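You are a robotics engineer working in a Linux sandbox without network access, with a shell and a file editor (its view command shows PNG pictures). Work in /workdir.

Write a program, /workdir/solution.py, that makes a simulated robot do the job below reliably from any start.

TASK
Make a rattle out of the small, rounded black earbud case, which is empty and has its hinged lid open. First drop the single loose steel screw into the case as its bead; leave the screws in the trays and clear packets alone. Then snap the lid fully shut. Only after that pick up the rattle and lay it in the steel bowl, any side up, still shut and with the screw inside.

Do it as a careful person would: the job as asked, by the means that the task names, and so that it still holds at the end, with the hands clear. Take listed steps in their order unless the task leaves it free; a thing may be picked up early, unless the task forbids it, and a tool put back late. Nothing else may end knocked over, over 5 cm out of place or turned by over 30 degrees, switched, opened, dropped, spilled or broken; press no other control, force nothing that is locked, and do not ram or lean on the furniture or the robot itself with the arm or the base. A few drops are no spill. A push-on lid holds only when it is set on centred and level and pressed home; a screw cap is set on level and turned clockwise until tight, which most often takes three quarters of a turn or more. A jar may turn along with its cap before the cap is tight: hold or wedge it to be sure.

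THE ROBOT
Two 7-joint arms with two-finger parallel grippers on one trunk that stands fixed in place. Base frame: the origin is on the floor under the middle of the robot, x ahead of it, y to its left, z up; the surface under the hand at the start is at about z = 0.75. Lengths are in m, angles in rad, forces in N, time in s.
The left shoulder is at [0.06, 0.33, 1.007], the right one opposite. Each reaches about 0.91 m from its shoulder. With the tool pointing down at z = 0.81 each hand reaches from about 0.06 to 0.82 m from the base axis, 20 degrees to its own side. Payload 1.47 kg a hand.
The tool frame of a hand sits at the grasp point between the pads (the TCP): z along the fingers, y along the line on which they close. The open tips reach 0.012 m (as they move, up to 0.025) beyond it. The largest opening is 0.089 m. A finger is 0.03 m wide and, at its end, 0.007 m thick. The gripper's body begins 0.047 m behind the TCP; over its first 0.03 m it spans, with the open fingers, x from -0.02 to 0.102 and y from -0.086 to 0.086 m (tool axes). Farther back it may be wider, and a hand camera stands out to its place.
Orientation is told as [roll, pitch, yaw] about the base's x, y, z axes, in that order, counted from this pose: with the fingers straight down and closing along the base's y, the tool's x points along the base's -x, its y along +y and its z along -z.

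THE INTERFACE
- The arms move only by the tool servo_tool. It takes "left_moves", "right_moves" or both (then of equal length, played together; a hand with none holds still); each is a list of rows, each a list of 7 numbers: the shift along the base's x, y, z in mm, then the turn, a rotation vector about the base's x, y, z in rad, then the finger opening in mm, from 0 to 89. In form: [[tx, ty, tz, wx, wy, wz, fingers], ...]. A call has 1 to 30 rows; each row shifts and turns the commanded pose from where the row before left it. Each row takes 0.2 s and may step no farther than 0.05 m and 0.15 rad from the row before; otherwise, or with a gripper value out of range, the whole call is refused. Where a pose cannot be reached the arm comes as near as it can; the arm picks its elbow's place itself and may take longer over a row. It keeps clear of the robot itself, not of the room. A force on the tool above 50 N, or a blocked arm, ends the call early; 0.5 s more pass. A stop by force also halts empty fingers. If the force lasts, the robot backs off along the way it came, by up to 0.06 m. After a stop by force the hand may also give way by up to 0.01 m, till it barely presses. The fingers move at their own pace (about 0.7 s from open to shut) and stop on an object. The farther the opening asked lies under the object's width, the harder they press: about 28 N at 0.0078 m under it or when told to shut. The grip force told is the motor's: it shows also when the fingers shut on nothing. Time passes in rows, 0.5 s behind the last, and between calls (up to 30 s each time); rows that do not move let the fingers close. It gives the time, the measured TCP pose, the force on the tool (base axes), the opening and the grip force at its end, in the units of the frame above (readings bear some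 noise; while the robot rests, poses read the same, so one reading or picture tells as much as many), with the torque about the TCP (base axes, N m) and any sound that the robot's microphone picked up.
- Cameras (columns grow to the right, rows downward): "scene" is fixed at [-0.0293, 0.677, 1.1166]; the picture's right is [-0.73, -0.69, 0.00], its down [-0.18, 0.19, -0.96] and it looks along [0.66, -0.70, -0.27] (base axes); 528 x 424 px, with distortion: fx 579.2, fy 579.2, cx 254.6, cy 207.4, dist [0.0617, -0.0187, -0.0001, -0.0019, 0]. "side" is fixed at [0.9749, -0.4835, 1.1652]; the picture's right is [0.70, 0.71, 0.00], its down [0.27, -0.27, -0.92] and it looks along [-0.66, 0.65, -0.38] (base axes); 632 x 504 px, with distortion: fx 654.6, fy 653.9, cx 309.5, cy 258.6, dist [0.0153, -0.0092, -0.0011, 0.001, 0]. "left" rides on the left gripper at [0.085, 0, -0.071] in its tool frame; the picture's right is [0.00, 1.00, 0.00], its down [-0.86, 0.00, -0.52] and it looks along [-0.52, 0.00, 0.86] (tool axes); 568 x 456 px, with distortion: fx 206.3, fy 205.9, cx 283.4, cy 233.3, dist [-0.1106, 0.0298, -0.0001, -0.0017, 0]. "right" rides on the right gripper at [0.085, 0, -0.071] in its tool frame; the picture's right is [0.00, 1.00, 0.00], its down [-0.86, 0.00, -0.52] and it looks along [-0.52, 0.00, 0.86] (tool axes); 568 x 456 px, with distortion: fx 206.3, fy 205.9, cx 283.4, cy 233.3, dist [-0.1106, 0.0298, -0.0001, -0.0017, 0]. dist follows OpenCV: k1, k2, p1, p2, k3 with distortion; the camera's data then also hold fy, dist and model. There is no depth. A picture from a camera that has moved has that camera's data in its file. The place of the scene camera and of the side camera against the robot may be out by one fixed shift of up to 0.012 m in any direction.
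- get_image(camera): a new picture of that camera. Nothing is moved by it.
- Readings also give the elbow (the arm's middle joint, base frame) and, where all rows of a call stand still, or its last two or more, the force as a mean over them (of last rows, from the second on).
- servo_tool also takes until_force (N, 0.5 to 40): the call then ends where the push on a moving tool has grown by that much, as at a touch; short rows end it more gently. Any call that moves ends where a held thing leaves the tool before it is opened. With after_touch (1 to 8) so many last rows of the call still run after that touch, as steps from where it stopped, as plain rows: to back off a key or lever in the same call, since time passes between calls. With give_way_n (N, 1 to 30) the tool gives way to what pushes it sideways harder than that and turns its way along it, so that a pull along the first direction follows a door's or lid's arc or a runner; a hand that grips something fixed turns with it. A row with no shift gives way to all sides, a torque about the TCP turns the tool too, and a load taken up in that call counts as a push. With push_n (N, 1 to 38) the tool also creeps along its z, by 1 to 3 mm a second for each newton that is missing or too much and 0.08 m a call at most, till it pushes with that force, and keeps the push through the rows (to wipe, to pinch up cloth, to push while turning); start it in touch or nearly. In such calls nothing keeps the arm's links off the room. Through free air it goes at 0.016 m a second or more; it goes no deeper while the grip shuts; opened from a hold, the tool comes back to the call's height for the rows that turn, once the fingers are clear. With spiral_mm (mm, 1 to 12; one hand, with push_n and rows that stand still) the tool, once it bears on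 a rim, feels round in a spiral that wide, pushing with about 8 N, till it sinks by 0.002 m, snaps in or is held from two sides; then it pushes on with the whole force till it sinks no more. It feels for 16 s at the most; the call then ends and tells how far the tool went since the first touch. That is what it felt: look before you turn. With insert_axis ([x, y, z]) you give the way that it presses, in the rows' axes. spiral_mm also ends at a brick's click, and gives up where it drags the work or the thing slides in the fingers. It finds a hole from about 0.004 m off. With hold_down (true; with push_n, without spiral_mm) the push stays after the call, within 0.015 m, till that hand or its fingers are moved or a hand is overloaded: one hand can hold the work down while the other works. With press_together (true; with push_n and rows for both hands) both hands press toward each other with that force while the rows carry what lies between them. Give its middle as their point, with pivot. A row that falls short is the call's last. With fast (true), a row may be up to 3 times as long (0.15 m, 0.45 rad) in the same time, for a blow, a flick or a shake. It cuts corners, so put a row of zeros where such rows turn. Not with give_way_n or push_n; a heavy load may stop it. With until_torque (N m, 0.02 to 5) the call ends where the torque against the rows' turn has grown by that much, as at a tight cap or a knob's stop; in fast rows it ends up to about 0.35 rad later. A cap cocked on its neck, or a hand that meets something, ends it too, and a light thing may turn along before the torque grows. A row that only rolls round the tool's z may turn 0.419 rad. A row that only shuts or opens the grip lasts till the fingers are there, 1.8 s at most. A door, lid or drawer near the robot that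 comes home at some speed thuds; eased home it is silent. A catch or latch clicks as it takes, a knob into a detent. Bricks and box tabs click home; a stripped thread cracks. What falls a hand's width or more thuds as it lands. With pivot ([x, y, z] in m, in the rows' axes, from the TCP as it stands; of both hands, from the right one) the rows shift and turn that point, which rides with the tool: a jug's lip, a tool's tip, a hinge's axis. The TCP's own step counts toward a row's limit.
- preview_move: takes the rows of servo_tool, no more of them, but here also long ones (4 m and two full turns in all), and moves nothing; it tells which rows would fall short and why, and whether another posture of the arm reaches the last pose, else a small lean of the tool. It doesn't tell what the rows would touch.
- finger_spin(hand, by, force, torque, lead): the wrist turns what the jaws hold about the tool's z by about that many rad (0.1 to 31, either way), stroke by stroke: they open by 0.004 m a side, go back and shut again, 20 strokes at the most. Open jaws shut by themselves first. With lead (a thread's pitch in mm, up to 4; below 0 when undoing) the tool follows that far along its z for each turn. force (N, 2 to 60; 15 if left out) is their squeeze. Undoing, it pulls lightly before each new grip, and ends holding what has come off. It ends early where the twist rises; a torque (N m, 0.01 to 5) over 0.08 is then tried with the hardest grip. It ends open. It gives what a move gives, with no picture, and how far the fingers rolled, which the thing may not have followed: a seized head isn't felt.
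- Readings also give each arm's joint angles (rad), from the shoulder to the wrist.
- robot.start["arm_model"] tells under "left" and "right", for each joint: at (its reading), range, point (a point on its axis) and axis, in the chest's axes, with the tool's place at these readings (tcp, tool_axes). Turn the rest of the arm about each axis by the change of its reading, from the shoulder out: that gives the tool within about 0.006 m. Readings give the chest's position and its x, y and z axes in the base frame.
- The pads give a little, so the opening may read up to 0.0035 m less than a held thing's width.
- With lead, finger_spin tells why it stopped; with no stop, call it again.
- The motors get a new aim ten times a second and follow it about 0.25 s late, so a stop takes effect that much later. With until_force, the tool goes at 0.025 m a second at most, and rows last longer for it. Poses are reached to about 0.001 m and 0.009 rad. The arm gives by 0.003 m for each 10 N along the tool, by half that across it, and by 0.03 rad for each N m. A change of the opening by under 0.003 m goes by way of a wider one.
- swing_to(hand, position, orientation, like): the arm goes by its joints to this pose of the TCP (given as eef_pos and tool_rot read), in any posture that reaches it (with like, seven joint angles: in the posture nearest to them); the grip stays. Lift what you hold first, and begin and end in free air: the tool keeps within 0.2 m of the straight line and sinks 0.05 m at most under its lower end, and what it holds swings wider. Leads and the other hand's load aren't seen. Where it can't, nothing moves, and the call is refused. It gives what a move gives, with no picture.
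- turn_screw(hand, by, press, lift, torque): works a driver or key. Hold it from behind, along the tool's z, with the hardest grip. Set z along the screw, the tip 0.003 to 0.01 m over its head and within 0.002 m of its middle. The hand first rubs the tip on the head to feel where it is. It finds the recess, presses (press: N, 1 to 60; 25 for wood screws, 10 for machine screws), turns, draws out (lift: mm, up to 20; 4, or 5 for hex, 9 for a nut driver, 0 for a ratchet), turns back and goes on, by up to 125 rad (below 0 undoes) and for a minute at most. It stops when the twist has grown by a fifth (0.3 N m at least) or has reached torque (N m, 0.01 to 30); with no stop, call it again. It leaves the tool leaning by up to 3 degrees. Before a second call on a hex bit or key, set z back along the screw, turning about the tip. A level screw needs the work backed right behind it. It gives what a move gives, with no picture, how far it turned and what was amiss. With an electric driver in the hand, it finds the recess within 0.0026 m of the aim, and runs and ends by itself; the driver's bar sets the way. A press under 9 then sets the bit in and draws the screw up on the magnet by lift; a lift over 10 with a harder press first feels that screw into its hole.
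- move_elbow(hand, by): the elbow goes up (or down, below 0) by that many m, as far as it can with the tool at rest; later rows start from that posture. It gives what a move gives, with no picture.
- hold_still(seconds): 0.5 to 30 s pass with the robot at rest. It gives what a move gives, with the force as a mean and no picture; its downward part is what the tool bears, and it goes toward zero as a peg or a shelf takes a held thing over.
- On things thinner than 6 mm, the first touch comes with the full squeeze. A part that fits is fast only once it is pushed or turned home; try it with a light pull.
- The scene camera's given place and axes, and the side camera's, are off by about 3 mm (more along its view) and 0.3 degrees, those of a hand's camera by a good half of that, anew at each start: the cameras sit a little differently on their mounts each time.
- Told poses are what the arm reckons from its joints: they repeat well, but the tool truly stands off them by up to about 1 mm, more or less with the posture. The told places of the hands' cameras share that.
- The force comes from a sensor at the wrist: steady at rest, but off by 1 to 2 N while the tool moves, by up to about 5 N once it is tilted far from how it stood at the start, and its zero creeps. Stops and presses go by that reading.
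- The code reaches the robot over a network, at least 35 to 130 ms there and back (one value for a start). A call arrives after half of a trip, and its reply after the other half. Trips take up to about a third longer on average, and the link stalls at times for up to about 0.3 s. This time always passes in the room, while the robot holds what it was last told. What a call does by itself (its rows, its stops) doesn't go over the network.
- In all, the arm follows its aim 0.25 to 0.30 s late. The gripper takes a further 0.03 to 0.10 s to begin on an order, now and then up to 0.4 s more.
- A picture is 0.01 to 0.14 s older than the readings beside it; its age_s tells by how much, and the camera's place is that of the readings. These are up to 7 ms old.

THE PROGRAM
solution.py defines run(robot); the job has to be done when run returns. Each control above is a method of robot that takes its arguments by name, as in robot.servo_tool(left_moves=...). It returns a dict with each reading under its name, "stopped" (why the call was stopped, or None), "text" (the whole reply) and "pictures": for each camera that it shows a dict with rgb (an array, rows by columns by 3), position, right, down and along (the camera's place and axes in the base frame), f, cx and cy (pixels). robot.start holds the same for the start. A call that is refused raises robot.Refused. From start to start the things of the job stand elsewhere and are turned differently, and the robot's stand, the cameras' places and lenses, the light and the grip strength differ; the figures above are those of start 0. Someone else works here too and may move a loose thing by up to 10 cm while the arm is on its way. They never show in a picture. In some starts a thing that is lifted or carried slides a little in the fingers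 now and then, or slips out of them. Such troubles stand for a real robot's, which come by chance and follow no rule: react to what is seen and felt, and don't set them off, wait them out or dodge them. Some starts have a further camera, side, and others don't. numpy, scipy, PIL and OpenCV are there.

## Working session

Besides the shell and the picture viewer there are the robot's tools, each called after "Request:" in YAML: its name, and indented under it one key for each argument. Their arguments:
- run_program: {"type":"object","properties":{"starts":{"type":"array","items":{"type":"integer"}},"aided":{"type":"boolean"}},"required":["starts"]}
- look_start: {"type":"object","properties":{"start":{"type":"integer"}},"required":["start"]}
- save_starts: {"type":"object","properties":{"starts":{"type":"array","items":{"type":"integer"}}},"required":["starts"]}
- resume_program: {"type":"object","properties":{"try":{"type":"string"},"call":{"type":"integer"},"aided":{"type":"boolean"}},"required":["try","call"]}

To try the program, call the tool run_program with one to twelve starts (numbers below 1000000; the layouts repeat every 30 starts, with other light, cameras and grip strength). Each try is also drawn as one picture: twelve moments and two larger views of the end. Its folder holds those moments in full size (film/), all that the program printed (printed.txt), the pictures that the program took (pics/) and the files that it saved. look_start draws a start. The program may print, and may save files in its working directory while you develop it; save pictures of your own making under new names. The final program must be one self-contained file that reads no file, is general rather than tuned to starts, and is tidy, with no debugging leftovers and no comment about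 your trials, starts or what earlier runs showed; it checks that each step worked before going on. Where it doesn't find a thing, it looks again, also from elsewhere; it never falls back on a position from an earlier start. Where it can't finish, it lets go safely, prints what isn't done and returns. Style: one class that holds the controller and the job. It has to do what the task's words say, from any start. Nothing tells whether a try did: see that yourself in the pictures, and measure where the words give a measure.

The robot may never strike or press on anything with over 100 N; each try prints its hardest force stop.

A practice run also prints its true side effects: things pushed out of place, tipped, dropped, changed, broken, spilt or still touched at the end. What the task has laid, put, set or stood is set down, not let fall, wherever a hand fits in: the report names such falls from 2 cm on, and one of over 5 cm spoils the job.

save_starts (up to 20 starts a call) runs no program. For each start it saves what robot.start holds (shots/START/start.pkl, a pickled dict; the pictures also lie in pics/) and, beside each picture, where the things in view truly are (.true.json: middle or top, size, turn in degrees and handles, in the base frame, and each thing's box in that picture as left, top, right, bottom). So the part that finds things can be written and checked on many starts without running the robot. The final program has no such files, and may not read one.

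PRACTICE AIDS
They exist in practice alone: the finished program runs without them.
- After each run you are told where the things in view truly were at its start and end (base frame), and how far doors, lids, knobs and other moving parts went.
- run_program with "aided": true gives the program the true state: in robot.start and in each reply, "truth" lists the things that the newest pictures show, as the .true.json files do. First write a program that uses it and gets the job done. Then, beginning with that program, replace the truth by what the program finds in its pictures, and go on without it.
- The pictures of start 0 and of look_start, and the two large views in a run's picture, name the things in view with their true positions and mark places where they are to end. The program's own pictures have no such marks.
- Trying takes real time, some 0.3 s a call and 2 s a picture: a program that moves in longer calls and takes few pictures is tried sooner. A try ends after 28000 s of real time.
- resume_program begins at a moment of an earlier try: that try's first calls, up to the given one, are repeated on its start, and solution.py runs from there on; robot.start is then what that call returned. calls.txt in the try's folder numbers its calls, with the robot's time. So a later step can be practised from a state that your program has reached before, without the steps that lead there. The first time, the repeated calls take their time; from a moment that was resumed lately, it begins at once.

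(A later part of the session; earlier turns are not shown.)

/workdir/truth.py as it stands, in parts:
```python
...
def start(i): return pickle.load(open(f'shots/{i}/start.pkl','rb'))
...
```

View /workdir/pics/a.png

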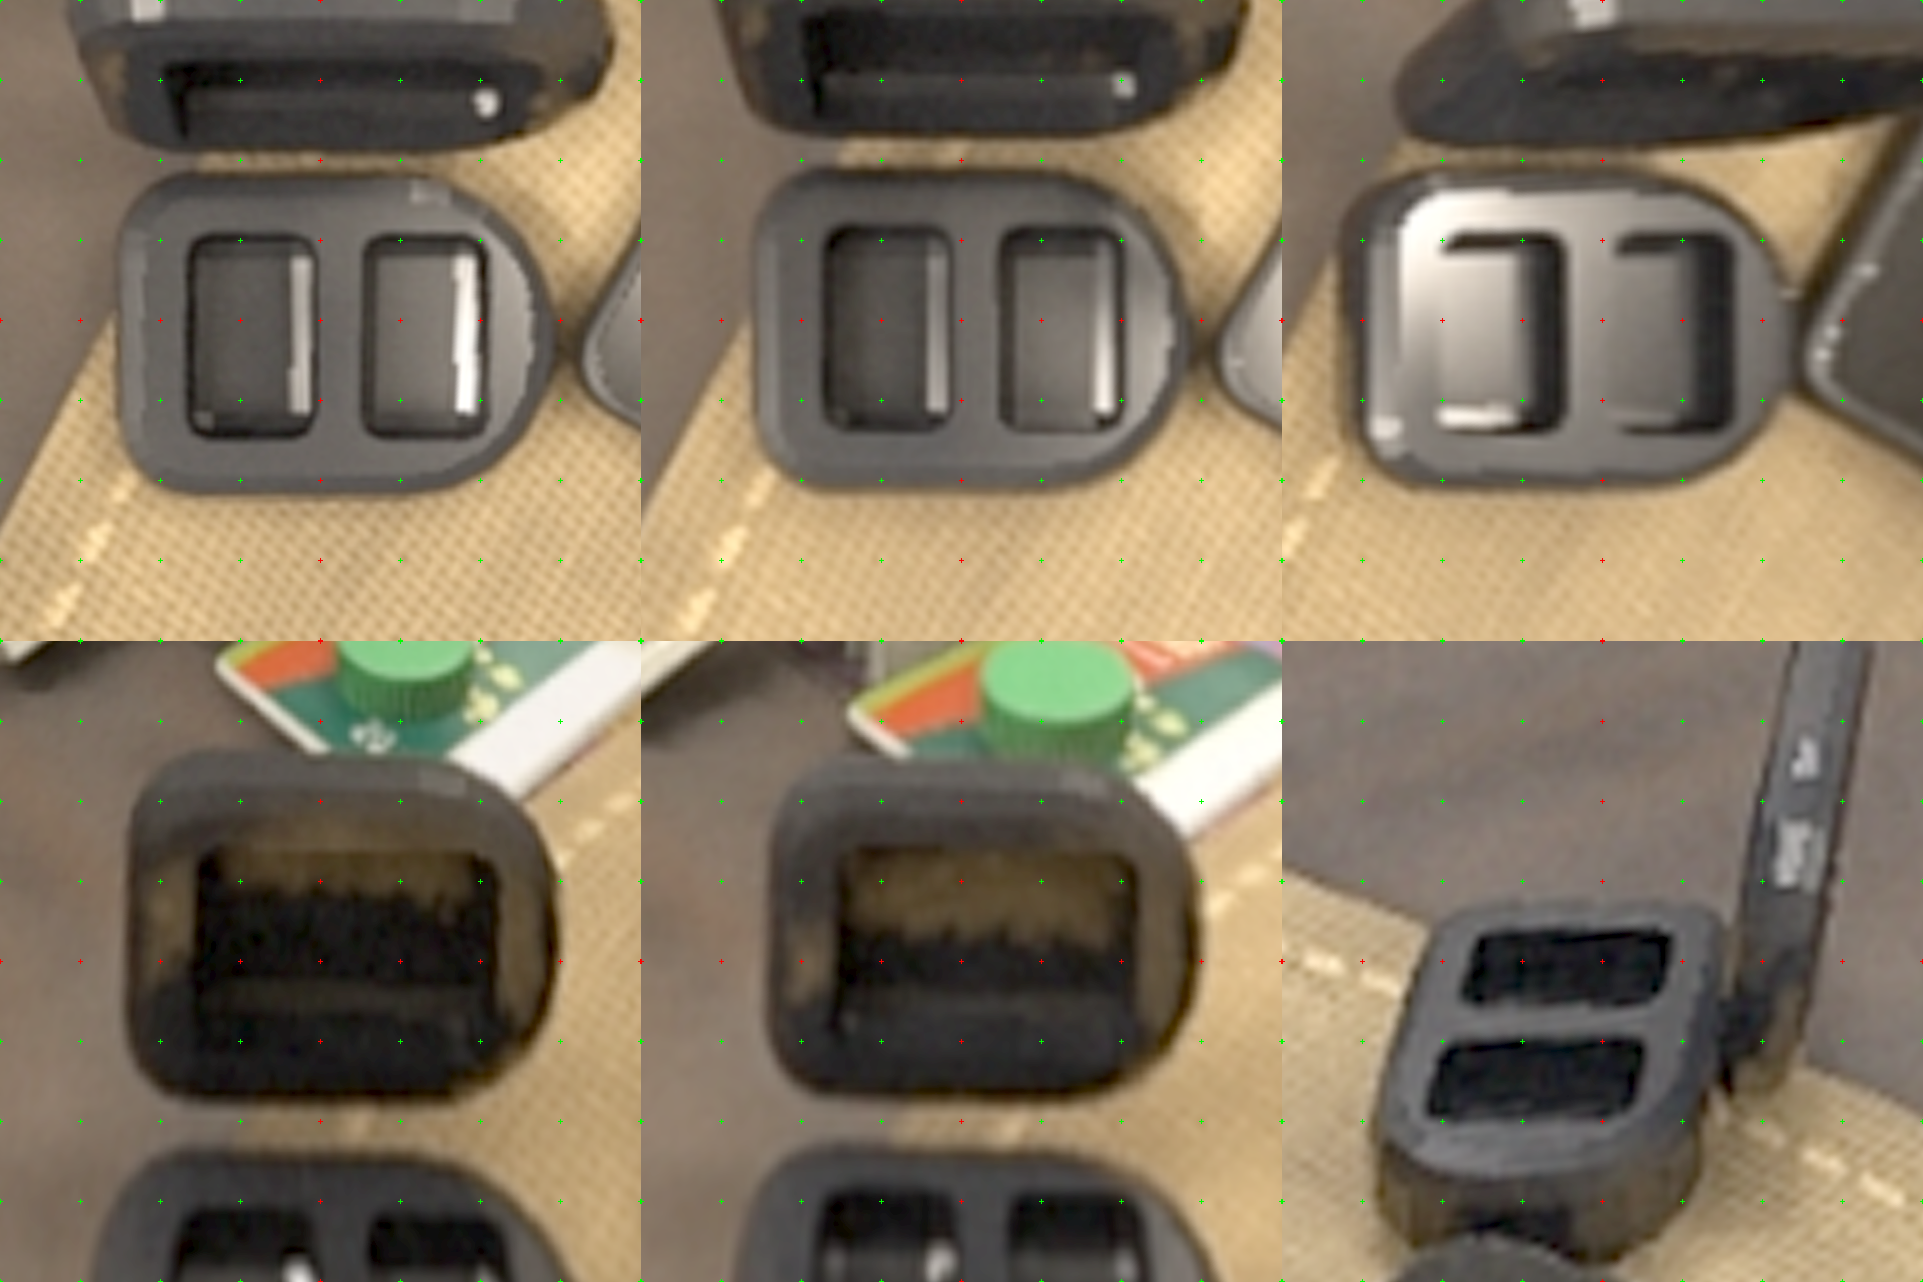

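```bash
cd /workdir; cat > dev/base.py <<'E'
import numpy as np, cv2, math
from scipy.spatial.transform import Rotation as Rot
R0=np.diag([-1.,1.,-1.])
def tool(yaw,pitch=0.,roll=0.):
    return Rot.from_euler('xyz',[roll,pitch,yaw]).as_matrix()@R0
class B:
    def __init__(s,robot):
        s.r=robot; s.last=robot.start; s.gap={h:min(89.,robot.start[h+'_finger_gap']*1000) for h in('left','right')}
        s.cmd={h:s.pose(h) for h in ('left','right')}; s.n=0
        s.T={}; s.upd(robot.start)
    def upd(s,r):
        for t in r.get('truth',[]): s.T[t['name']]=t
    def pose(s,h):
        return np.array(s.last[h+'_eef_pos']), Rot.from_euler('xyz',s.last[h+'_tool_rot']).as_matrix()@R0
    def rows(s,h,p,R=None,gap=None,step=0.04,turn=0.14):
        p0,Ra=s.cmd[h]
        R=Ra if R is None else R
        d=np.array(p)-p0; w=Rot.from_matrix(R@Ra.T).as_rotvec()
        n=max(1,math.ceil(np.linalg.norm(d)/step),math.ceil(np.linalg.norm(w)/turn))
        if gap is not None: s.gap[h]=gap
        s.cmd[h]=(np.array(p,float),R)
        return [list(map(float,[*(d/n*1000),*(w/n),s.gap[h]]))]*n
    def send(s,h,rows,**k):
        for i in range(0,len(rows),30):
            s.last=s.r.servo_tool(**{h+'_moves':rows[i:i+30]},**k); s.n+=1
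            if s.last['stopped']:
                s.cmd[h]=(s.pose(h)[0],s.cmd[h][1]); break
        s.upd(s.last)
        return s.last
    def move(s,h,p,R=None,gap=None,step=0.04,turn=0.14,**k):
        r=s.send(h,s.rows(h,p,R,gap,step,turn),**k)
        s.say(h,p)
        return r
    def say(s,h,p=None):
        r=s.last
        extra=[l for l in r['text'].split('\n') if not l.startswith(('clock','left_','right_','chest','left joints','right joints','truth'))]
        print(s.n,h[0],r['clock'],r[h+'_eef_pos'],'err',None if p is None else np.round(1000*(np.array(r[h+'_eef_pos'])-p),1),r[h+'_tool_rot'],'F',r[h+'_wrist_force'],'gap',r[h+'_finger_gap'],r[h+'_grip_force'],[e[:150] for e in extra])
    def grip(s,h,g):
        s.gap[h]=g
        s.send(h,[[0,0,0,0,0,0,g]]); s.say(h)
    def pic(s,*cs):
        for c in cs:
            r=s.r.get_image(camera=c); s.n+=1; s.upd(r)
        return r
    def tr(s):
        T=s.T
        print('   T screw',T['screw']['centre'],T['screw']['yaw'],T['screw']['tilt'],'case',T['earbud case']['centre'],T['earbud case']['yaw'],T['earbud case']['tilt'],'lid',T['earbud case lid']['now'],'bowl',T['steel bowl']['centre'])
def wrap(a,lo,per=2*math.pi): return lo+(a-lo)%per
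E
cat > dev/e2.py <<'E'
def run(robot):
    b=B(robot); T=b.T; rad=math.radians
    h='right'
    b.move('left',[0.35,0.35,1.03])
    sc=np.array(T['screw']['centre']); y=wrap(rad(T['screw']['yaw']),rad(-150),math.pi)
    b.move(h,[sc[0],sc[1],0.86],tool(y),gap=18); b.pic(h); b.tr()
    b.move(h,[sc[0],sc[1],0.79]); b.pic(h); b.tr()
    b.move(h,[sc[0],sc[1],0.765],step=0.003,until_force=2)
    p=b.pose(h)[0]; b.move(h,[sc[0],sc[1],p[2]+0.0005]); b.pic(h,'side')
    b.grip(h,0); b.pic(h); b.tr()
    b.move(h,[sc[0],sc[1],0.80],step=0.01); b.pic(h,'side'); b.tr()
    b.move(h,[sc[0],sc[1],0.86])
    c=np.array(T['earbud case']['centre']); a=rad(T['earbud case']['yaw'])
    U=np.array([math.cos(a),math.sin(a),0]); V=np.array([-math.sin(a),math.cos(a),0]); Z=np.array([0,0,1.])
    c[2]=0
    w=c-0.0108*U
    b.move(h,w+0.86*Z,tool(a+math.pi/2)); b.pic(h); b.tr()
    b.move(h,w+0.81*Z); b.pic(h)
    b.move(h,w+0.7965*Z,step=0.004); b.pic(h,'side','scene'); b.tr()
    b.grip(h,12); b.pic(h); b.tr()
    b.move(h,w+0.85*Z); b.move(h,c+0.05*V+0.85*Z,gap=40); b.pic(h); b.tr()
    b.move(h,c+0.055*V+0.85*Z,tool(a),gap=0)
    b.move(h,c+0.055*V+0.822*Z,step=0.01); b.pic(h,'side')
    for v,z in ((0.04,0.797),(0.035,0.797),(0.03,0.797),(0.02,0.797),(0.01,0.797),(0.002,0.795),(-0.003,0.79),(-0.005,0.785)):
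        b.move(h,c+v*V+(z+0.025)*Z,step=0.004); b.pic(h,'side'); b.tr()
    b.move(h,c-0.005*V+0.795*Z,step=0.003,until_force=8); b.pic(h,'side'); b.tr()
    b.move(h,c+0.85*Z,gap=89); b.pic(h,'side'); b.tr()
E
cat dev/base.py dev/e2.py > solution.py
```

```text
(no output)
```

Request:
run_program:
  starts: [1]
  aided: true

```text
start 1: the program ran to its end; ended at 41 s after 62 calls; force stops 0; side effects: none; picture: runs/004_start1/film.png
truly, at the start (base frame, m): screw middle [0.35, 0.04, 0.752], turned -75.0 degrees; earbud case middle [0.499, -0.067, 0.76], turned -42.0 degrees; earbud case lid middle [0.52, -0.044, 0.789], turned to 100.0 degrees (shut 0.0, open 100.0); steel bowl middle [0.392, 0.191, 0.773], turned 43.0 degrees; blanking plate middle [0.554, 0.074, 0.768], turned 180.0 degrees; blanking plate middle [0.618, 0.085, 0.782], turned -97.0 degrees; blanking plate middle [0.603, 0.077, 0.766], turned 37.0 degrees; blanking plate middle [0.606, 0.05, 0.765], turned -180.0 degrees; green bottle cap middle [0.591, 0.012, 0.762], turned -90.0 degrees; blanking plate middle [0.642, 0.089, 0.764], turned -97.0 degrees; fennel sachet middle [0.605, 0.011, 0.754], its own corners [[0.564, 0.046, 0.754], [0.564, -0.024, 0.754], [0.645, -0.024, 0.754], [0.645, 0.046, 0.754]], 100% lying open; blanking plate middle [0.676, 0.061, 0.774], turned 152.0 degrees; socket insert middle [0.671, 0.072, 0.76], turned 7.0 degrees; black phone middle [0.599, -0.099, 0.759], turned -71.0 degrees; jute sacking middle [0.624, -0.294, 0.76], its own corners [[0.422, -0.065, 0.753], [0.519, -0.596, 0.752], [0.849, -0.536, 0.754], [0.746, -0.027, 0.754]], 70% lying open; small oil bottle middle [0.703, -0.054, 0.765], turned 111.0 degrees
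truly, at the end (base frame, m): screw middle [0.495, -0.054, 0.762], turned 57.0 degrees; earbud case middle [0.508, -0.059, 0.761], turned -37.0 degrees; earbud case lid middle [0.508, -0.06, 0.775], turned to -0.0 degrees (shut 0.0, open 100.0); steel bowl middle [0.392, 0.191, 0.773], turned 43.0 degrees; black phone middle [0.6, -0.099, 0.759], turned -71.0 degrees; green bottle cap middle [0.591, 0.012, 0.762], turned -90.0 degrees; fennel sachet middle [0.605, 0.011, 0.754], its own corners [[0.564, 0.046, 0.754], [0.564, -0.024, 0.754], [0.645, -0.024, 0.754], [0.645, 0.046, 0.754]], 100% lying open; blanking plate middle [0.554, 0.074, 0.768], turned 180.0 degrees; blanking plate middle [0.606, 0.05, 0.765], turned -180.0 degrees; blanking plate middle [0.603, 0.077, 0.766], turned 37.0 degrees; blanking plate middle [0.618, 0.085, 0.782], turned -97.0 degrees; small oil bottle middle [0.703, -0.054, 0.765], turned 111.0 degrees; blanking plate middle [0.642, 0.089, 0.764], turned -97.0 degrees; blanking plate middle [0.676, 0.061, 0.774], turned 152.0 degrees; socket insert middle [0.671, 0.072, 0.76], turned 7.0 degrees; oil bottle cap middle [0.724, -0.045, 0.766], turned 111.0 degrees
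truly, parts that move: earbud case lid turns from 0 (shut) to 100 (open) degrees: 100 at the start, -0 to 100 on the way, -0 at the end
-0.1  0.1] [0.002, 0.005, -0.73] F [-0.2, -0.2, 0.1] gap 0.0 22.2 []
33 r 28.9 [0.5258, -0.037, 0.8214] err [ 0.   0.3 -0.6] [0.002, 0.005, -0.731] F [0.0, 0.0, -0.1] gap 0.0 22.3 []
   T screw [0.486, -0.061, 0.762] 53.0 88 case [0.499, -0.067, 0.76] -42.0 2 lid 84.6 bowl [0.392, 0.191, 0.773]
36 r 30.0 [0.5216, -0.0408, 0.8216] err [-0.8  0.2 -0.4] [0.002, 0.005, -0.731] F [0.1, -0.1, -0.1] gap 0.0 22.1 []
   T screw [0.486, -0.061, 0.762] 54.0 89 case [0.498, -0.067, 0.76] -41.0 2 lid 76.5 bowl [0.392, 0.191, 0.773]
39 r 31.1 [0.5195, -0.0447, 0.8219] err [ 0.4  0.  -0.1] [0.002, 0.005, -0.731] F [-0.3, 0.0, -0.1] gap 0.0 22.5 []
   T screw [0.486, -0.061, 0.761] 54.0 89 case [0.499, -0.067, 0.76] -40.0 2 lid 69.0 bowl [0.392, 0.191, 0.773]
42 r 32.4 [0.5124, -0.0525, 0.8212] err [ 0.  -0.4 -0.8] [0.002, 0.005, -0.729] F [0.2, 0.0, -0.2] gap 0.0 21.9 []
   T screw [0.486, -0.06, 0.762] 56.0 89 case [0.499, -0.066, 0.761] -39.0 2 lid 52.8 bowl [0.392, 0.191, 0.773]
45 r 33.7 [0.5056, -0.0597, 0.8223] err [-0.1 -0.1  0.3] [0.001, 0.005, -0.731] F [-0.1, 0.0, -0.2] gap 0.0 21.7 []
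   T screw [0.487, -0.059, 0.762] 55.0 88 case [0.5, -0.065, 0.76] -40.0 2 lid 40.7 bowl [0.392, 0.191, 0.773]
48 r 35.0 [0.4999, -0.0655, 0.82] err [-0.4  0.  -0. ] [0.001, 0.005, -0.731] F [-0.1, -0.1, 0.0] gap 0.0 21.8 []
   T screw [0.487, -0.059, 0.762] 55.0 88 case [0.5, -0.065, 0.76] -40.0 2 lid 30.4 bowl [0.392, 0.191, 0.773]
51 r 36.1 [0.4969, -0.0696, 0.8147] err [-0.1 -0.4 -0.3] [0.001, 0.005, -0.731] F [-0.2, 0.0, -0.2] gap 0.0 22.0 []
   T screw [0.488, -0.059, 0.762] 55.0 88 case [0.501, -0.065, 0.76] -39.0 2 lid 19.1 bowl [0.392, 0.191, 0.773]
54 r 37.3 [0.4952, -0.0712, 0.8099] err [-0.5 -0.5 -0.1] [0.001, 0.005, -0.731] F [-0.2, -0.1, 0.0] gap 0.0 21.6 []
   T screw [0.488, -0.059, 0.762] 56.0 88 case [0.501, -0.065, 0.761] -39.0 2 lid 0.1 bowl [0.392, 0.191, 0.773]
57 r 39.5 [0.4985, -0.0689, 0.8024] err [2.8 1.8 7.4] [0.014, 0.002, -0.729] F [0.5, -0.1, 2.0] gap 0.0 22.3 ["stopped in row 6 (right hand): the force on the tool changed by as much as was asked; the commanded pose now lies on the row's line, as far along as t"]
   T screw [0.492, -0.056, 0.761] 58.0 90 case [0.506, -0.062, 0.76] -37.0 4 lid -0.0 bowl [0.392, 0.191, 0.773]
60 r 40.6 [0.498, -0.0672, 0.8483] err [-1.  -0.2 -1.7] [0.007, 0.001, -0.73] F [-0.4, -0.2, -0.2] gap 0.0887 0.1 []
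   T screw [0.495, -0.054, 0.762] 57.0 83 case [0.508, -0.059, 0.761] -37.0 2 lid -0.0 bowl [0.392, 0.191, 0.773]
```

```bash
cd /workdir; d=$(ls -d runs/* | tail -1); echo $d; cut -c1-300 $d/printed.txt; ls $d/pics | grep png | tr '\n' ' '
```

```text
runs/004_start1
1 l 2.8 [0.3511, 0.3496, 1.03] err [ 1.1 -0.4  0. ] [0.0, 0.002, 0.0] F [0.3, -0.2, -0.4] gap 0.0887 0.0 []
2 r 5.5 [0.3498, 0.0405, 0.8602] err [-0.2  0.5  0.2] [-0.002, 0.002, -1.309] F [-0.4, -0.4, -0.1] gap 0.0175 0.0 []
   T screw [0.35, 0.04, 0.752] -75.0 5 case [0.499, -0.067, 0.76] -42.0 2 lid 100.0 bowl [0.392, 0.191, 0.773]
4 r 6.6 [0.3508, 0.0401, 0.7899] err [ 0.8  0.1 -0.1] [-0.004, -0.002, -1.309] F [0.0, -0.1, -0.1] gap 0.0175 0.1 []
   T screw [0.35, 0.04, 0.752] -75.0 5 case [0.499, -0.067, 0.76] -42.0 2 lid 100.0 bowl [0.392, 0.191, 0.773]
6 r 8.7 [0.3505, 0.0408, 0.7751] err [ 0.5  0.8 10.1] [-0.002, 0.0, -1.307] F [-0.3, -0.7, 0.5] gap 0.0173 0.1 ["stopped in row 7 (right hand): the force on the tool changed by as much as was asked; the commanded pose now lies on the row's line, as far along as t"]
7 r 9.4 [0.3498, 0.04, 0.7753] err [-0.2  0.  -0.3] [0.0, 0.0, -1.307] F [-0.1, -0.1, 0.0] gap 0.0175 0.1 []
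10 r 10.8 [0.3498, 0.04, 0.7753] err None [0.0, 0.0, -1.307] F [0.2, -0.2, 0.0] gap 0.006 26.0 []
   T screw [0.349, 0.04, 0.752] -73.0 5 case [0.499, -0.067, 0.76] -42.0 2 lid 100.0 bowl [0.392, 0.191, 0.773]
12 r 12.0 [0.3501, 0.0398, 0.8004] err [ 0.1 -0.2  0.4] [0.0, 0.0, -1.307] F [0.1, -0.2, -0.2] gap 0.006 25.8 []
   T screw [0.349, 0.04, 0.778] -73.0 5 case [0.499, -0.067, 0.76] -42.0 2 lid 100.0 bowl [0.392, 0.191, 0.773]
15 r 13.1 [0.3496, 0.0387, 0.8593] err [-0.4 -1.3 -0.7] [0.0, 0.0, -1.307] F [-0.1, -0.2, -0.2] gap 0.006 25.9 []
16 r 17.2 [0.4914, -0.0596, 0.8603] err [0.4 0.2 0.3] [-0.002, -0.002, 0.834] F [-0.3, -0.3, -0.1] gap 0.0053 24.8 []
   T screw [0.491, -0.06, 0.836] 51.0 27 case [0.499, -0.067, 0.76] -42.0 2 lid 100.0 bowl [0.392, 0.191, 0.773]
18 r 18.3 [0.4911, -0.0595, 0.8097] err [ 0.1  0.3 -0.3] [0.002, 0.004, 0.841] F [-0.2, -0.2, -0.1] gap 0.0053 25.4 []
20 r 19.7 [0.4913, -0.0592, 0.7964] err [ 0.3  0.6 -0.1] [0.002, 0.004, 0.841] F [-0.3, -0.1, 0.0] gap 0.0053 25.1 []
   T screw [0.491, -0.06, 0.772] 51.0 27 case [0.499, -0.067, 0.76] -42.0 2 lid 100.0 bowl [0.392, 0.191, 0.773]
24 r 21.1 [0.4913, -0.0593, 0.7964] err None [0.002, 0.004, 0.841] F [0.0, -0.1, 0.0] gap 0.012 0.1 []
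   T screw [0.487, -0.06, 0.762] 52.0 88 case [0.499, -0.067, 0.76] -42.0 2 lid 100.0 bowl [0.392, 0.191, 0.773]
26 r 22.1 [0.4906, -0.0596, 0.8502] err [-0.4  0.2  0.2] [0.0, 0.002, 0.841] F [-0.4, -0.2, 0.1] gap 0.012 0.0 []
27 r 23.1 [0.5316, -0.0298, 0.8494] err [-0.9  0.  -0.6] [0.002, 0.004, 0.841] F [-0.3, -0.2, -0.4] gap 0.04 0.1 []
   T screw [0.487, -0.06, 0.762] 52.0 88 case [0.499, -0.067, 0.76] -42.0 2 lid 100.0 bowl [0.392, 0.191, 0.773]
29 r 26.2 [0.5354, -0.0259, 0.8498] err [-0.4  0.2 -0.2] [0.002, 0.005, -0.733] F [-0.4, -0.2, -0.2] gap 0.0 21.8 []
30 r 27.4 [0.536, -0.0262, 0.8221] err [ 0.2 -0.1  0.1] [0.002, 0.005, -0.73] F [-0.2, -0.2, 0.1] gap 0.0 22.2 []
33 r 28.9 [0.5258, -0.037, 0.8214] err [ 0.   0.3 -0.6] [0.002, 0.005, -0.731] F [0.0, 0.0, -0.1] gap 0.0 22.3 []
   T screw [0.486, -0.061, 0.762] 53.0 88 case [0.499, -0.067, 0.76] -42.0 2 lid 84.6 bowl [0.392, 0.191, 0.773]
36 r 30.0 [0.5216, -0.0408, 0.8216] err [-0.8  0.2 -0.4] [0.002, 0.005, -0.731] F [0.1, -0.1, -0.1] gap 0.0 22.1 []
   T screw [0.486, -0.061, 0.762] 54.0 89 case [0.498, -0.067, 0.76] -41.0 2 lid 76.5 bowl [0.392, 0.191, 0.773]
39 r 31.1 [0.5195, -0.0447, 0.8219] err [ 0.4  0.  -0.1] [0.002, 0.005, -0.731] F [-0.3, 0.0, -0.1] gap 0.0 22.5 []
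   T screw [0.486, -0.061, 0.761] 54.0 89 case [0.499, -0.067, 0.76] -40.0 2 lid 69.0 bowl [0.392, 0.191, 0.773]
42 r 32.4 [0.5124, -0.0525, 0.8212] err [ 0.  -0.4 -0.8] [0.002, 0.005, -0.729] F [0.2, 0.0, -0.2] gap 0.0 21.9 []
   T screw [0.486, -0.06, 0.762] 56.0 89 case [0.499, -0.066, 0.761] -39.0 2 lid 52.8 bowl [0.392, 0.191, 0.773]
45 r 33.7 [0.5056, -0.0597, 0.8223] err [-0.1 -0.1  0.3] [0.001, 0.005, -0.731] F [-0.1, 0.0, -0.2] gap 0.0 21.7 []
   T screw [0.487, -0.059, 0.762] 55.0 88 case [0.5, -0.065, 0.76] -40.0 2 lid 40.7 bowl [0.392, 0.191, 0.773]
48 r 35.0 [0.4999, -0.0655, 0.82] err [-0.4  0.  -0. ] [0.001, 0.005, -0.731] F [-0.1, -0.1, 0.0] gap 0.0 21.8 []
   T screw [0.487, -0.059, 0.762] 55.0 88 case [0.5, -0.065, 0.76] -40.0 2 lid 30.4 bowl [0.392, 0.191, 0.773]
51 r 36.1 [0.4969, -0.0696, 0.8147] err [-0.1 -0.4 -0.3] [0.001, 0.005, -0.731] F [-0.2, 0.0, -0.2] gap 0.0 22.0 []
   T screw [0.488, -0.059, 0.762] 55.0 88 case [0.501, -0.065, 0.76] -39.0 2 lid 19.1 bowl [0.392, 0.191, 0.773]
54 r 37.3 [0.4952, -0.0712, 0.8099] err [-0.5 -0.5 -0.1] [0.001, 0.005, -0.731] F [-0.2, -0.1, 0.0] gap 0.0 21.6 []
   T screw [0.488, -0.059, 0.762] 56.0 88 case [0.501, -0.065, 0.761] -39.0 2 lid 0.1 bowl [0.392, 0.191, 0.773]
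57 r 39.5 [0.4985, -0.0689, 0.8024] err [2.8 1.8 7.4] [0.014, 0.002, -0.729] F [0.5, -0.1, 2.0] gap 0.0 22.3 ["stopped in row 6 (right hand): the force on the tool changed by as much as was asked; the commanded pose now lies on the row's line, as far along as t"]
   T screw [0.492, -0.056, 0.761] 58.0 90 case [0.506, -0.062, 0.76] -37.0 4 lid -0.0 bowl [0.392, 0.191, 0.773]
60 r 40.6 [0.498, -0.0672, 0.8483] err [-1.  -0.2 -1.7] [0.007, 0.001, -0.73] F [-0.4, -0.2, -0.2] gap 0.0887 0.1 []
   T screw [0.495, -0.054, 0.762] 57.0 83 case [0.508, -0.059, 0.761] -37.0 2 lid -0.0 bowl [0.392, 0.191, 0.773]
000_left.png 000_right.png 000_scene.png 000_side.png 004_right.png 006_right.png 009_right.png 010_side.png 013_right.png 015_right.png 016_side.png 020_right.png 022_right.png 024_right.png 025_side.png 026_scene.png 028_right.png 031_right.png 035_right.png 036_side.png 038_right.png 039_side.png 041_right.png 042_side.png 044_right.png 045_side.png 048_right.png 049_side.png 051_right.png 052_side.png 054_right.png 055_side.png 057_right.png 058_side.png 061_right.png 062_side.png 064_right.png 065_side.png 067_right.png 068_side.png 
```

```bash
cd /workdir; cat > dev/crop.py <<'E'
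import sys,cv2,numpy as np,os
# usage: crop.py out cols scale gamma x0,y0,x1,y1 files...
out,cols,sc,g=sys.argv[1],int(sys.argv[2]),float(sys.argv[3]),float(sys.argv[4])
x0,y0,x1,y1=map(int,sys.argv[5].split(','))
ims=[]
for f in sys.argv[6:]:
    im=cv2.imread(f)[y0:y1,x0:x1]; im=cv2.resize(im,(int((x1-x0)*sc),int((y1-y0)*sc)),interpolation=cv2.INTER_CUBIC)
    im=(255*(im/255.)**g).astype(np.uint8)
    cv2.putText(im,f.split('/')[-3][:16]+' '+os.path.basename(f)[:-4],(5,18),0,.5,(0,255,255),1); ims.append(im)
while len(ims)%cols: ims.append(ims[0]*0)
cv2.imwrite(out,np.vstack([np.hstack(ims[k:k+cols]) for k in range(0,len(ims),cols)]))
E
python3 dev/crop.py pics/a.png 4 2.6 0.7 204,130,364,330 runs/004_start1/pics/{006,009,013,015,020,022,024,028,031,035,064,067}_right.png; python3 dev/crop.py pics/b.png 4 2.2 0.7 100,170,290,340 runs/004_start1/pics/{025,036,042,049,055,058,065,068}_side.png; cat runs/004_start1/calls.txt | tail -12 | cut -c1-200
```

```text
51 36.1 s servo_tool
52 36.2 s get_image
53 36.2 s get_image
54 37.3 s servo_tool
55 37.3 s get_image
56 37.4 s get_image
57 39.5 s servo_tool
58 39.6 s get_image
59 39.6 s get_image
60 40.6 s servo_tool
61 40.7 s get_image
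62 40.7 s get_image
```

View /workdir/pics/a.png

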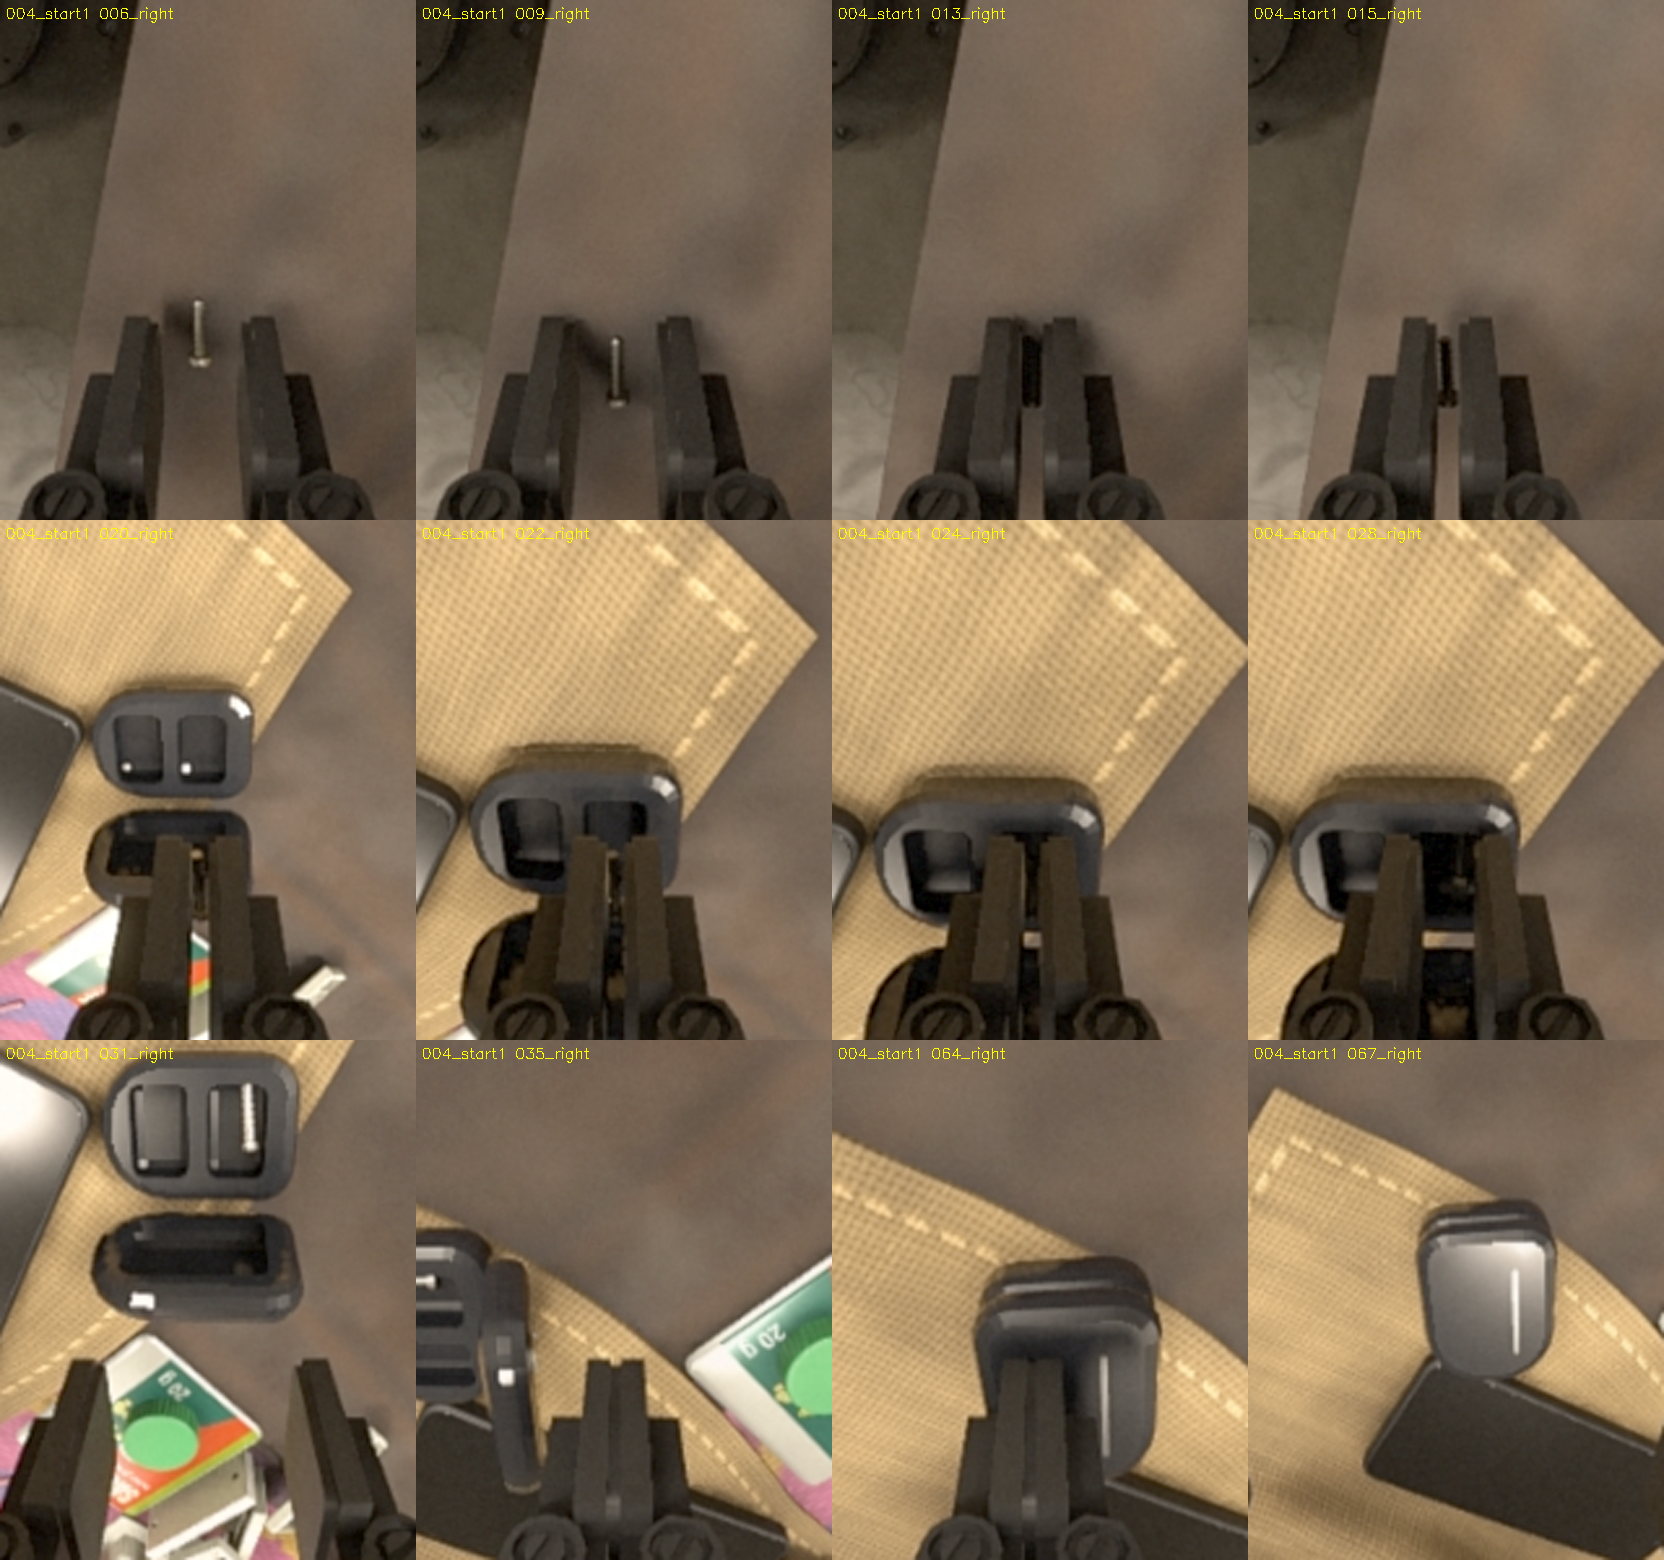

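View /workdir/pics/b.png

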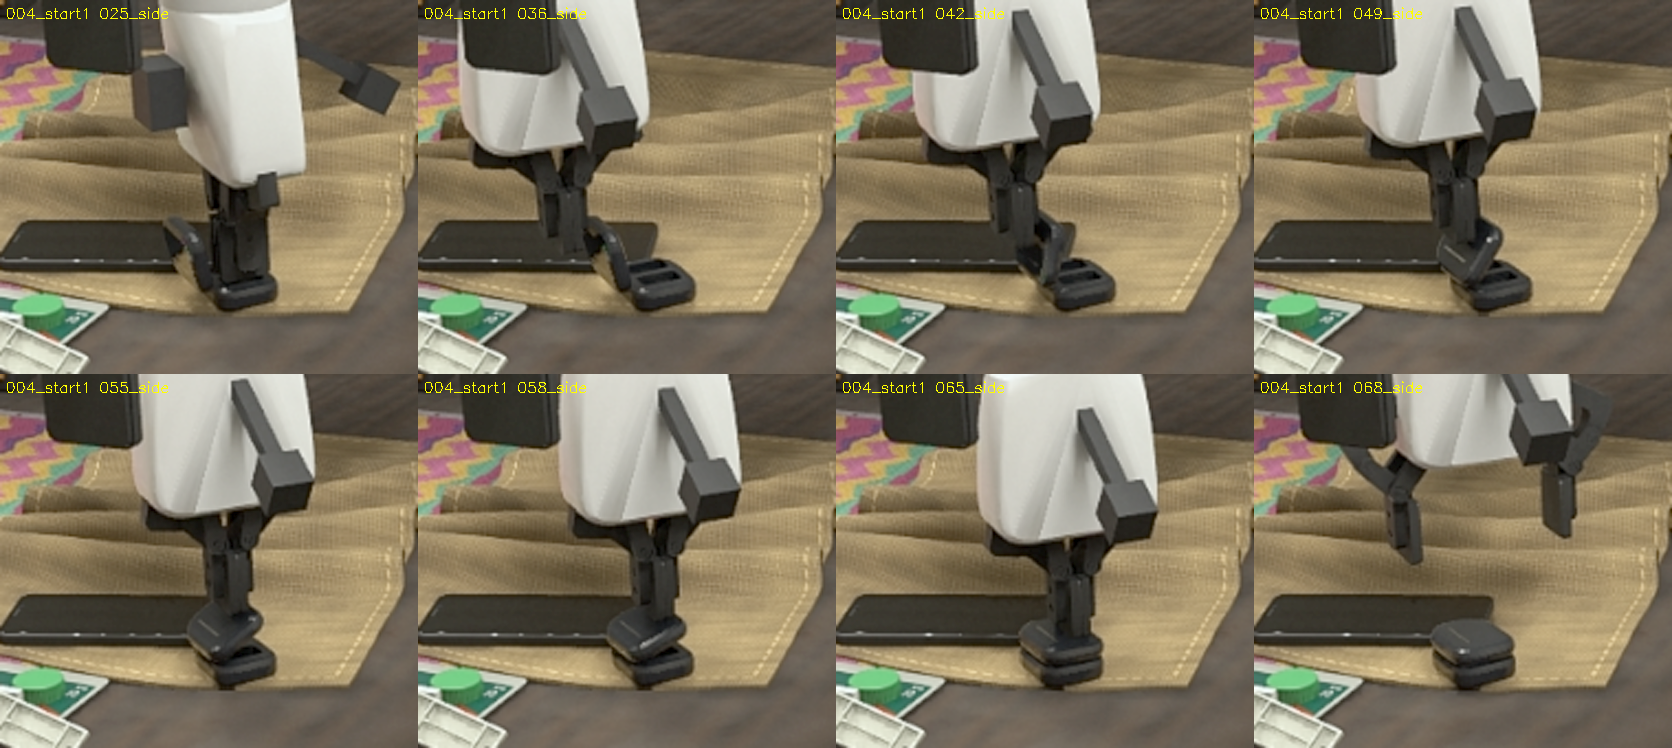

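```bash
cd /workdir; cat > dev/e3.py <<'E'
import pickle
SH={'left':np.array([0.06,0.33]),'right':np.array([0.06,-0.33])}; SG={'left':1,'right':-1}
Z=np.array([0,0,1.]); rad=math.radians
def fw(a): return np.array([math.cos(a),math.sin(a),0])
class J(B):
    def __init__(s,robot):
        super().__init__(robot); s.yaw={'left':0.,'right':0.}; s.log=[]; s.prev=None
    def az(s,h,p): d=p[:2]-SH[h]; return math.atan2(d[1],d[0])
    def half(s,h,p,a):
        az=s.az(h,p); return az+SG[h]*wrap(SG[h]*(a-az),rad(15),math.pi)
    def go(s,h,p,yaw=None,gap=None,step=0.04,quiet=True,**k):
        yaw=s.yaw[h] if yaw is None else yaw
        d=np.array(p)-s.cmd[h][0]; w=yaw-s.yaw[h]
        n=max(1,math.ceil(np.linalg.norm(d)/step),math.ceil(abs(w)/0.145))
        if gap is not None: s.gap[h]=gap
        s.cmd[h]=(np.array(p,float),tool(yaw)); s.yaw[h]=yaw
        r=s.send(h,[list(map(float,[*(d/n*1000),0,0,w/n,s.gap[h]]))]*n,**k)
        extra=[l for l in r['text'].split('\n') if not l.startswith(('clock','left_','right_','chest','left joints','right joints','truth'))]
        if not quiet or extra or np.linalg.norm(s.pose(h)[0]-p)>0.003: s.say(h,p)
        s.watch(); return r
    def watch(s):
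        T=s.T; cur={k:np.array(T[k]['centre']) for k in T if k in('screw','earbud case','steel bowl')}
        s.prev=cur
    def shot(s,tag,*cs):
        for c in cs:
            if c not in s.r.start['pictures']: continue
            r=s.pic(c); p=r['pictures'][c]
            s.log.append(dict(tag=tag,cam=c,position=p['position'],clock=s.last['clock'],gap=s.gap.get(c),T={k:v for k,v in s.T.items() if k in('screw','earbud case','steel bowl','earbud case lid')}))
        pickle.dump(s.log,open('log.pkl','wb'))
        print(tag,s.n,s.last['clock'],end=''); s.tr()
    def over(s,h,p,turn,z=0.85,gap=None):
        yaw=s.az(h,p)+SG[h]*rad(turn)
        s.go(h,np.array([p[0],p[1],z])+0.085*fw(yaw),yaw,gap)
    def P(s,n): p=np.array(s.T[n]['centre']); p[2]=0; return p
    def park(s,h): s.go(h,[0.36,0.42*SG[h],1.0],0.)
    def best(s,*ps): return min(SH,key=lambda h:max(np.linalg.norm(p[:2]-SH[h]) for p in ps))
def run(robot):
    b=J(robot); T=b.T
    b.go('left',[0.49,0.21,0.95],0.); b.go('right',[0.49,-0.17,0.95],0.)
    b.shot('survey','left','right','scene')
    h=b.best(b.P('screw'),b.P('earbud case')); o='left' if h=='right' else 'right'
    b.park(o)
    b.over(h,b.P('earbud case'),180); b.shot('case_a',h)
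    b.over(h,b.P('earbud case'),90); b.shot('case_b',h)
    for attempt in range(3):
        b.over(h,b.P('screw'),90,gap=20); b.shot('screw_over',h)
        for k in range(3):
            sc=b.P('screw'); y=b.half(h,sc,rad(T['screw']['yaw']))
            b.go(h,sc+0.85*Z,y); b.go(h,sc+0.80*Z); b.shot('screw_hover',h)
            if np.linalg.norm(b.P('screw')-sc)<0.003: break
            print('SCREW MOVED'); b.go(h,sc+0.85*Z)
        b.go(h,sc+0.783*Z)
        b.go(h,sc+0.765*Z,step=0.003,until_force=2)
        p=b.pose(h)[0]; b.go(h,sc+(p[2]+0.0005)*Z); b.shot('screw_low',h)
        b.grip(h,0); b.go(h,sc+0.80*Z,step=0.01); b.go(h,sc+0.85*Z,step=0.02,quiet=False); b.shot('screw_held',h)
        if b.last[h+'_finger_gap']<0.001: print('SCREW LOST'); continue
        b.over(h,b.P('earbud case'),90); b.shot('case_c',h)
        for k in range(3):
            c=b.P('earbud case'); a=rad(T['earbud case']['yaw']); U=fw(a); V=fw(a+math.pi/2)
            w=c-0.0108*U
            b.go(h,w+0.85*Z,b.half(h,c,a+math.pi/2),quiet=False); b.shot('drop_hover',h)
            if np.linalg.norm(b.P('earbud case')-c)<0.003: break
            print('CASE MOVED')
        if b.last[h+'_finger_gap']<0.001: print('SCREW LOST'); continue
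        top=T['earbud case']['centre'][2]+0.008
        b.go(h,w+(top+0.04)*Z); b.go(h,w+(top+0.028)*Z,step=0.004,until_force=2,quiet=False)
        b.grip(h,13); b.go(h,w+0.85*Z,step=0.02)
        b.over(h,b.P('earbud case'),90,gap=0); b.shot('dropped',h)
        if np.linalg.norm(b.P('screw')-b.P('earbud case'))<0.02: break
    c=b.P('earbud case'); a=rad(T['earbud case']['yaw']); U=fw(a); V=fw(a+math.pi/2); top=T['earbud case']['centre'][2]+0.008
    b.go(h,c+0.055*V+0.85*Z,b.half(h,c,a)); b.shot('lid_hover',h)
    b.go(h,c+0.055*V+(top+0.054)*Z,step=0.01)
    rows=[]
    for v,z in ((0.01,0.029),(0.002,0.027),(-0.002,0.02),(-0.002,0.014)): rows+=b.rows(h,c+v*V+(top+z+0.025)*Z,step=0.005)
    b.send(h,rows); b.say(h); b.shot('swept',h)
    b.go(h,c-0.002*V+(top+0.028)*Z,step=0.002,until_force=2.5,quiet=False)
    b.go(h,b.pose(h)[0]*[1,1,0]+0.85*Z,step=0.02)
    b.over(h,b.P('earbud case'),90); b.shot('shut',h,'scene')
    h2=b.best(b.P('steel bowl'),b.P('earbud case'))
    if h2!=h:
        b.go(h,b.cmd[h][0]+0.08*Z); b.park(h); h=h2
    for attempt in range(3):
        b.over(h,b.P('earbud case'),110,gap=66); b.shot('shut_over',h)
        for k in range(3):
            c=b.P('earbud case'); a=rad(T['earbud case']['yaw']); U=fw(a); base=T['earbud case']['centre'][2]-0.008
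            y=b.half(h,c,a); b.go(h,c+0.85*Z,y); b.go(h,c-0.002*U+0.82*Z); b.shot('pick_hover',h)
            if np.linalg.norm(b.P('earbud case')-c)<0.003: break
            print('CASE MOVED')
        b.go(h,c-0.002*U+(base+0.027)*Z,step=0.008,until_force=4,quiet=False)
        b.grip(h,0); b.shot('gripped',h)
        b.go(h,c-0.002*U+0.85*Z,step=0.015,quiet=False); b.shot('lifted',h)
        bw=b.P('steel bowl'); b.over(h,bw,110); b.say(h); b.shot('bowl_over',h)
        if b.last[h+'_finger_gap']<0.02: print('CASE LOST'); continue
        for k in range(3):
            bw=b.P('steel bowl'); b.go(h,bw+0.85*Z); b.shot('bowl_hover',h)
            if np.linalg.norm(b.P('steel bowl')-bw)<0.003: break
            print('BOWL MOVED')
        if b.last[h+'_finger_gap']<0.02: print('CASE LOST'); continue
        b.go(h,bw+0.795*Z,step=0.015); b.go(h,bw+0.765*Z,step=0.004,until_force=2.5,quiet=False); b.shot('in_bowl',h)
        b.grip(h,50); b.shot('released',h); b.go(h,bw+0.85*Z,step=0.015,quiet=False)
        b.over(h,bw,110,z=0.87); b.shot('final',h,'scene')
        break
E
cat dev/base.py dev/e3.py > solution.py
```

```text
(no output)
```

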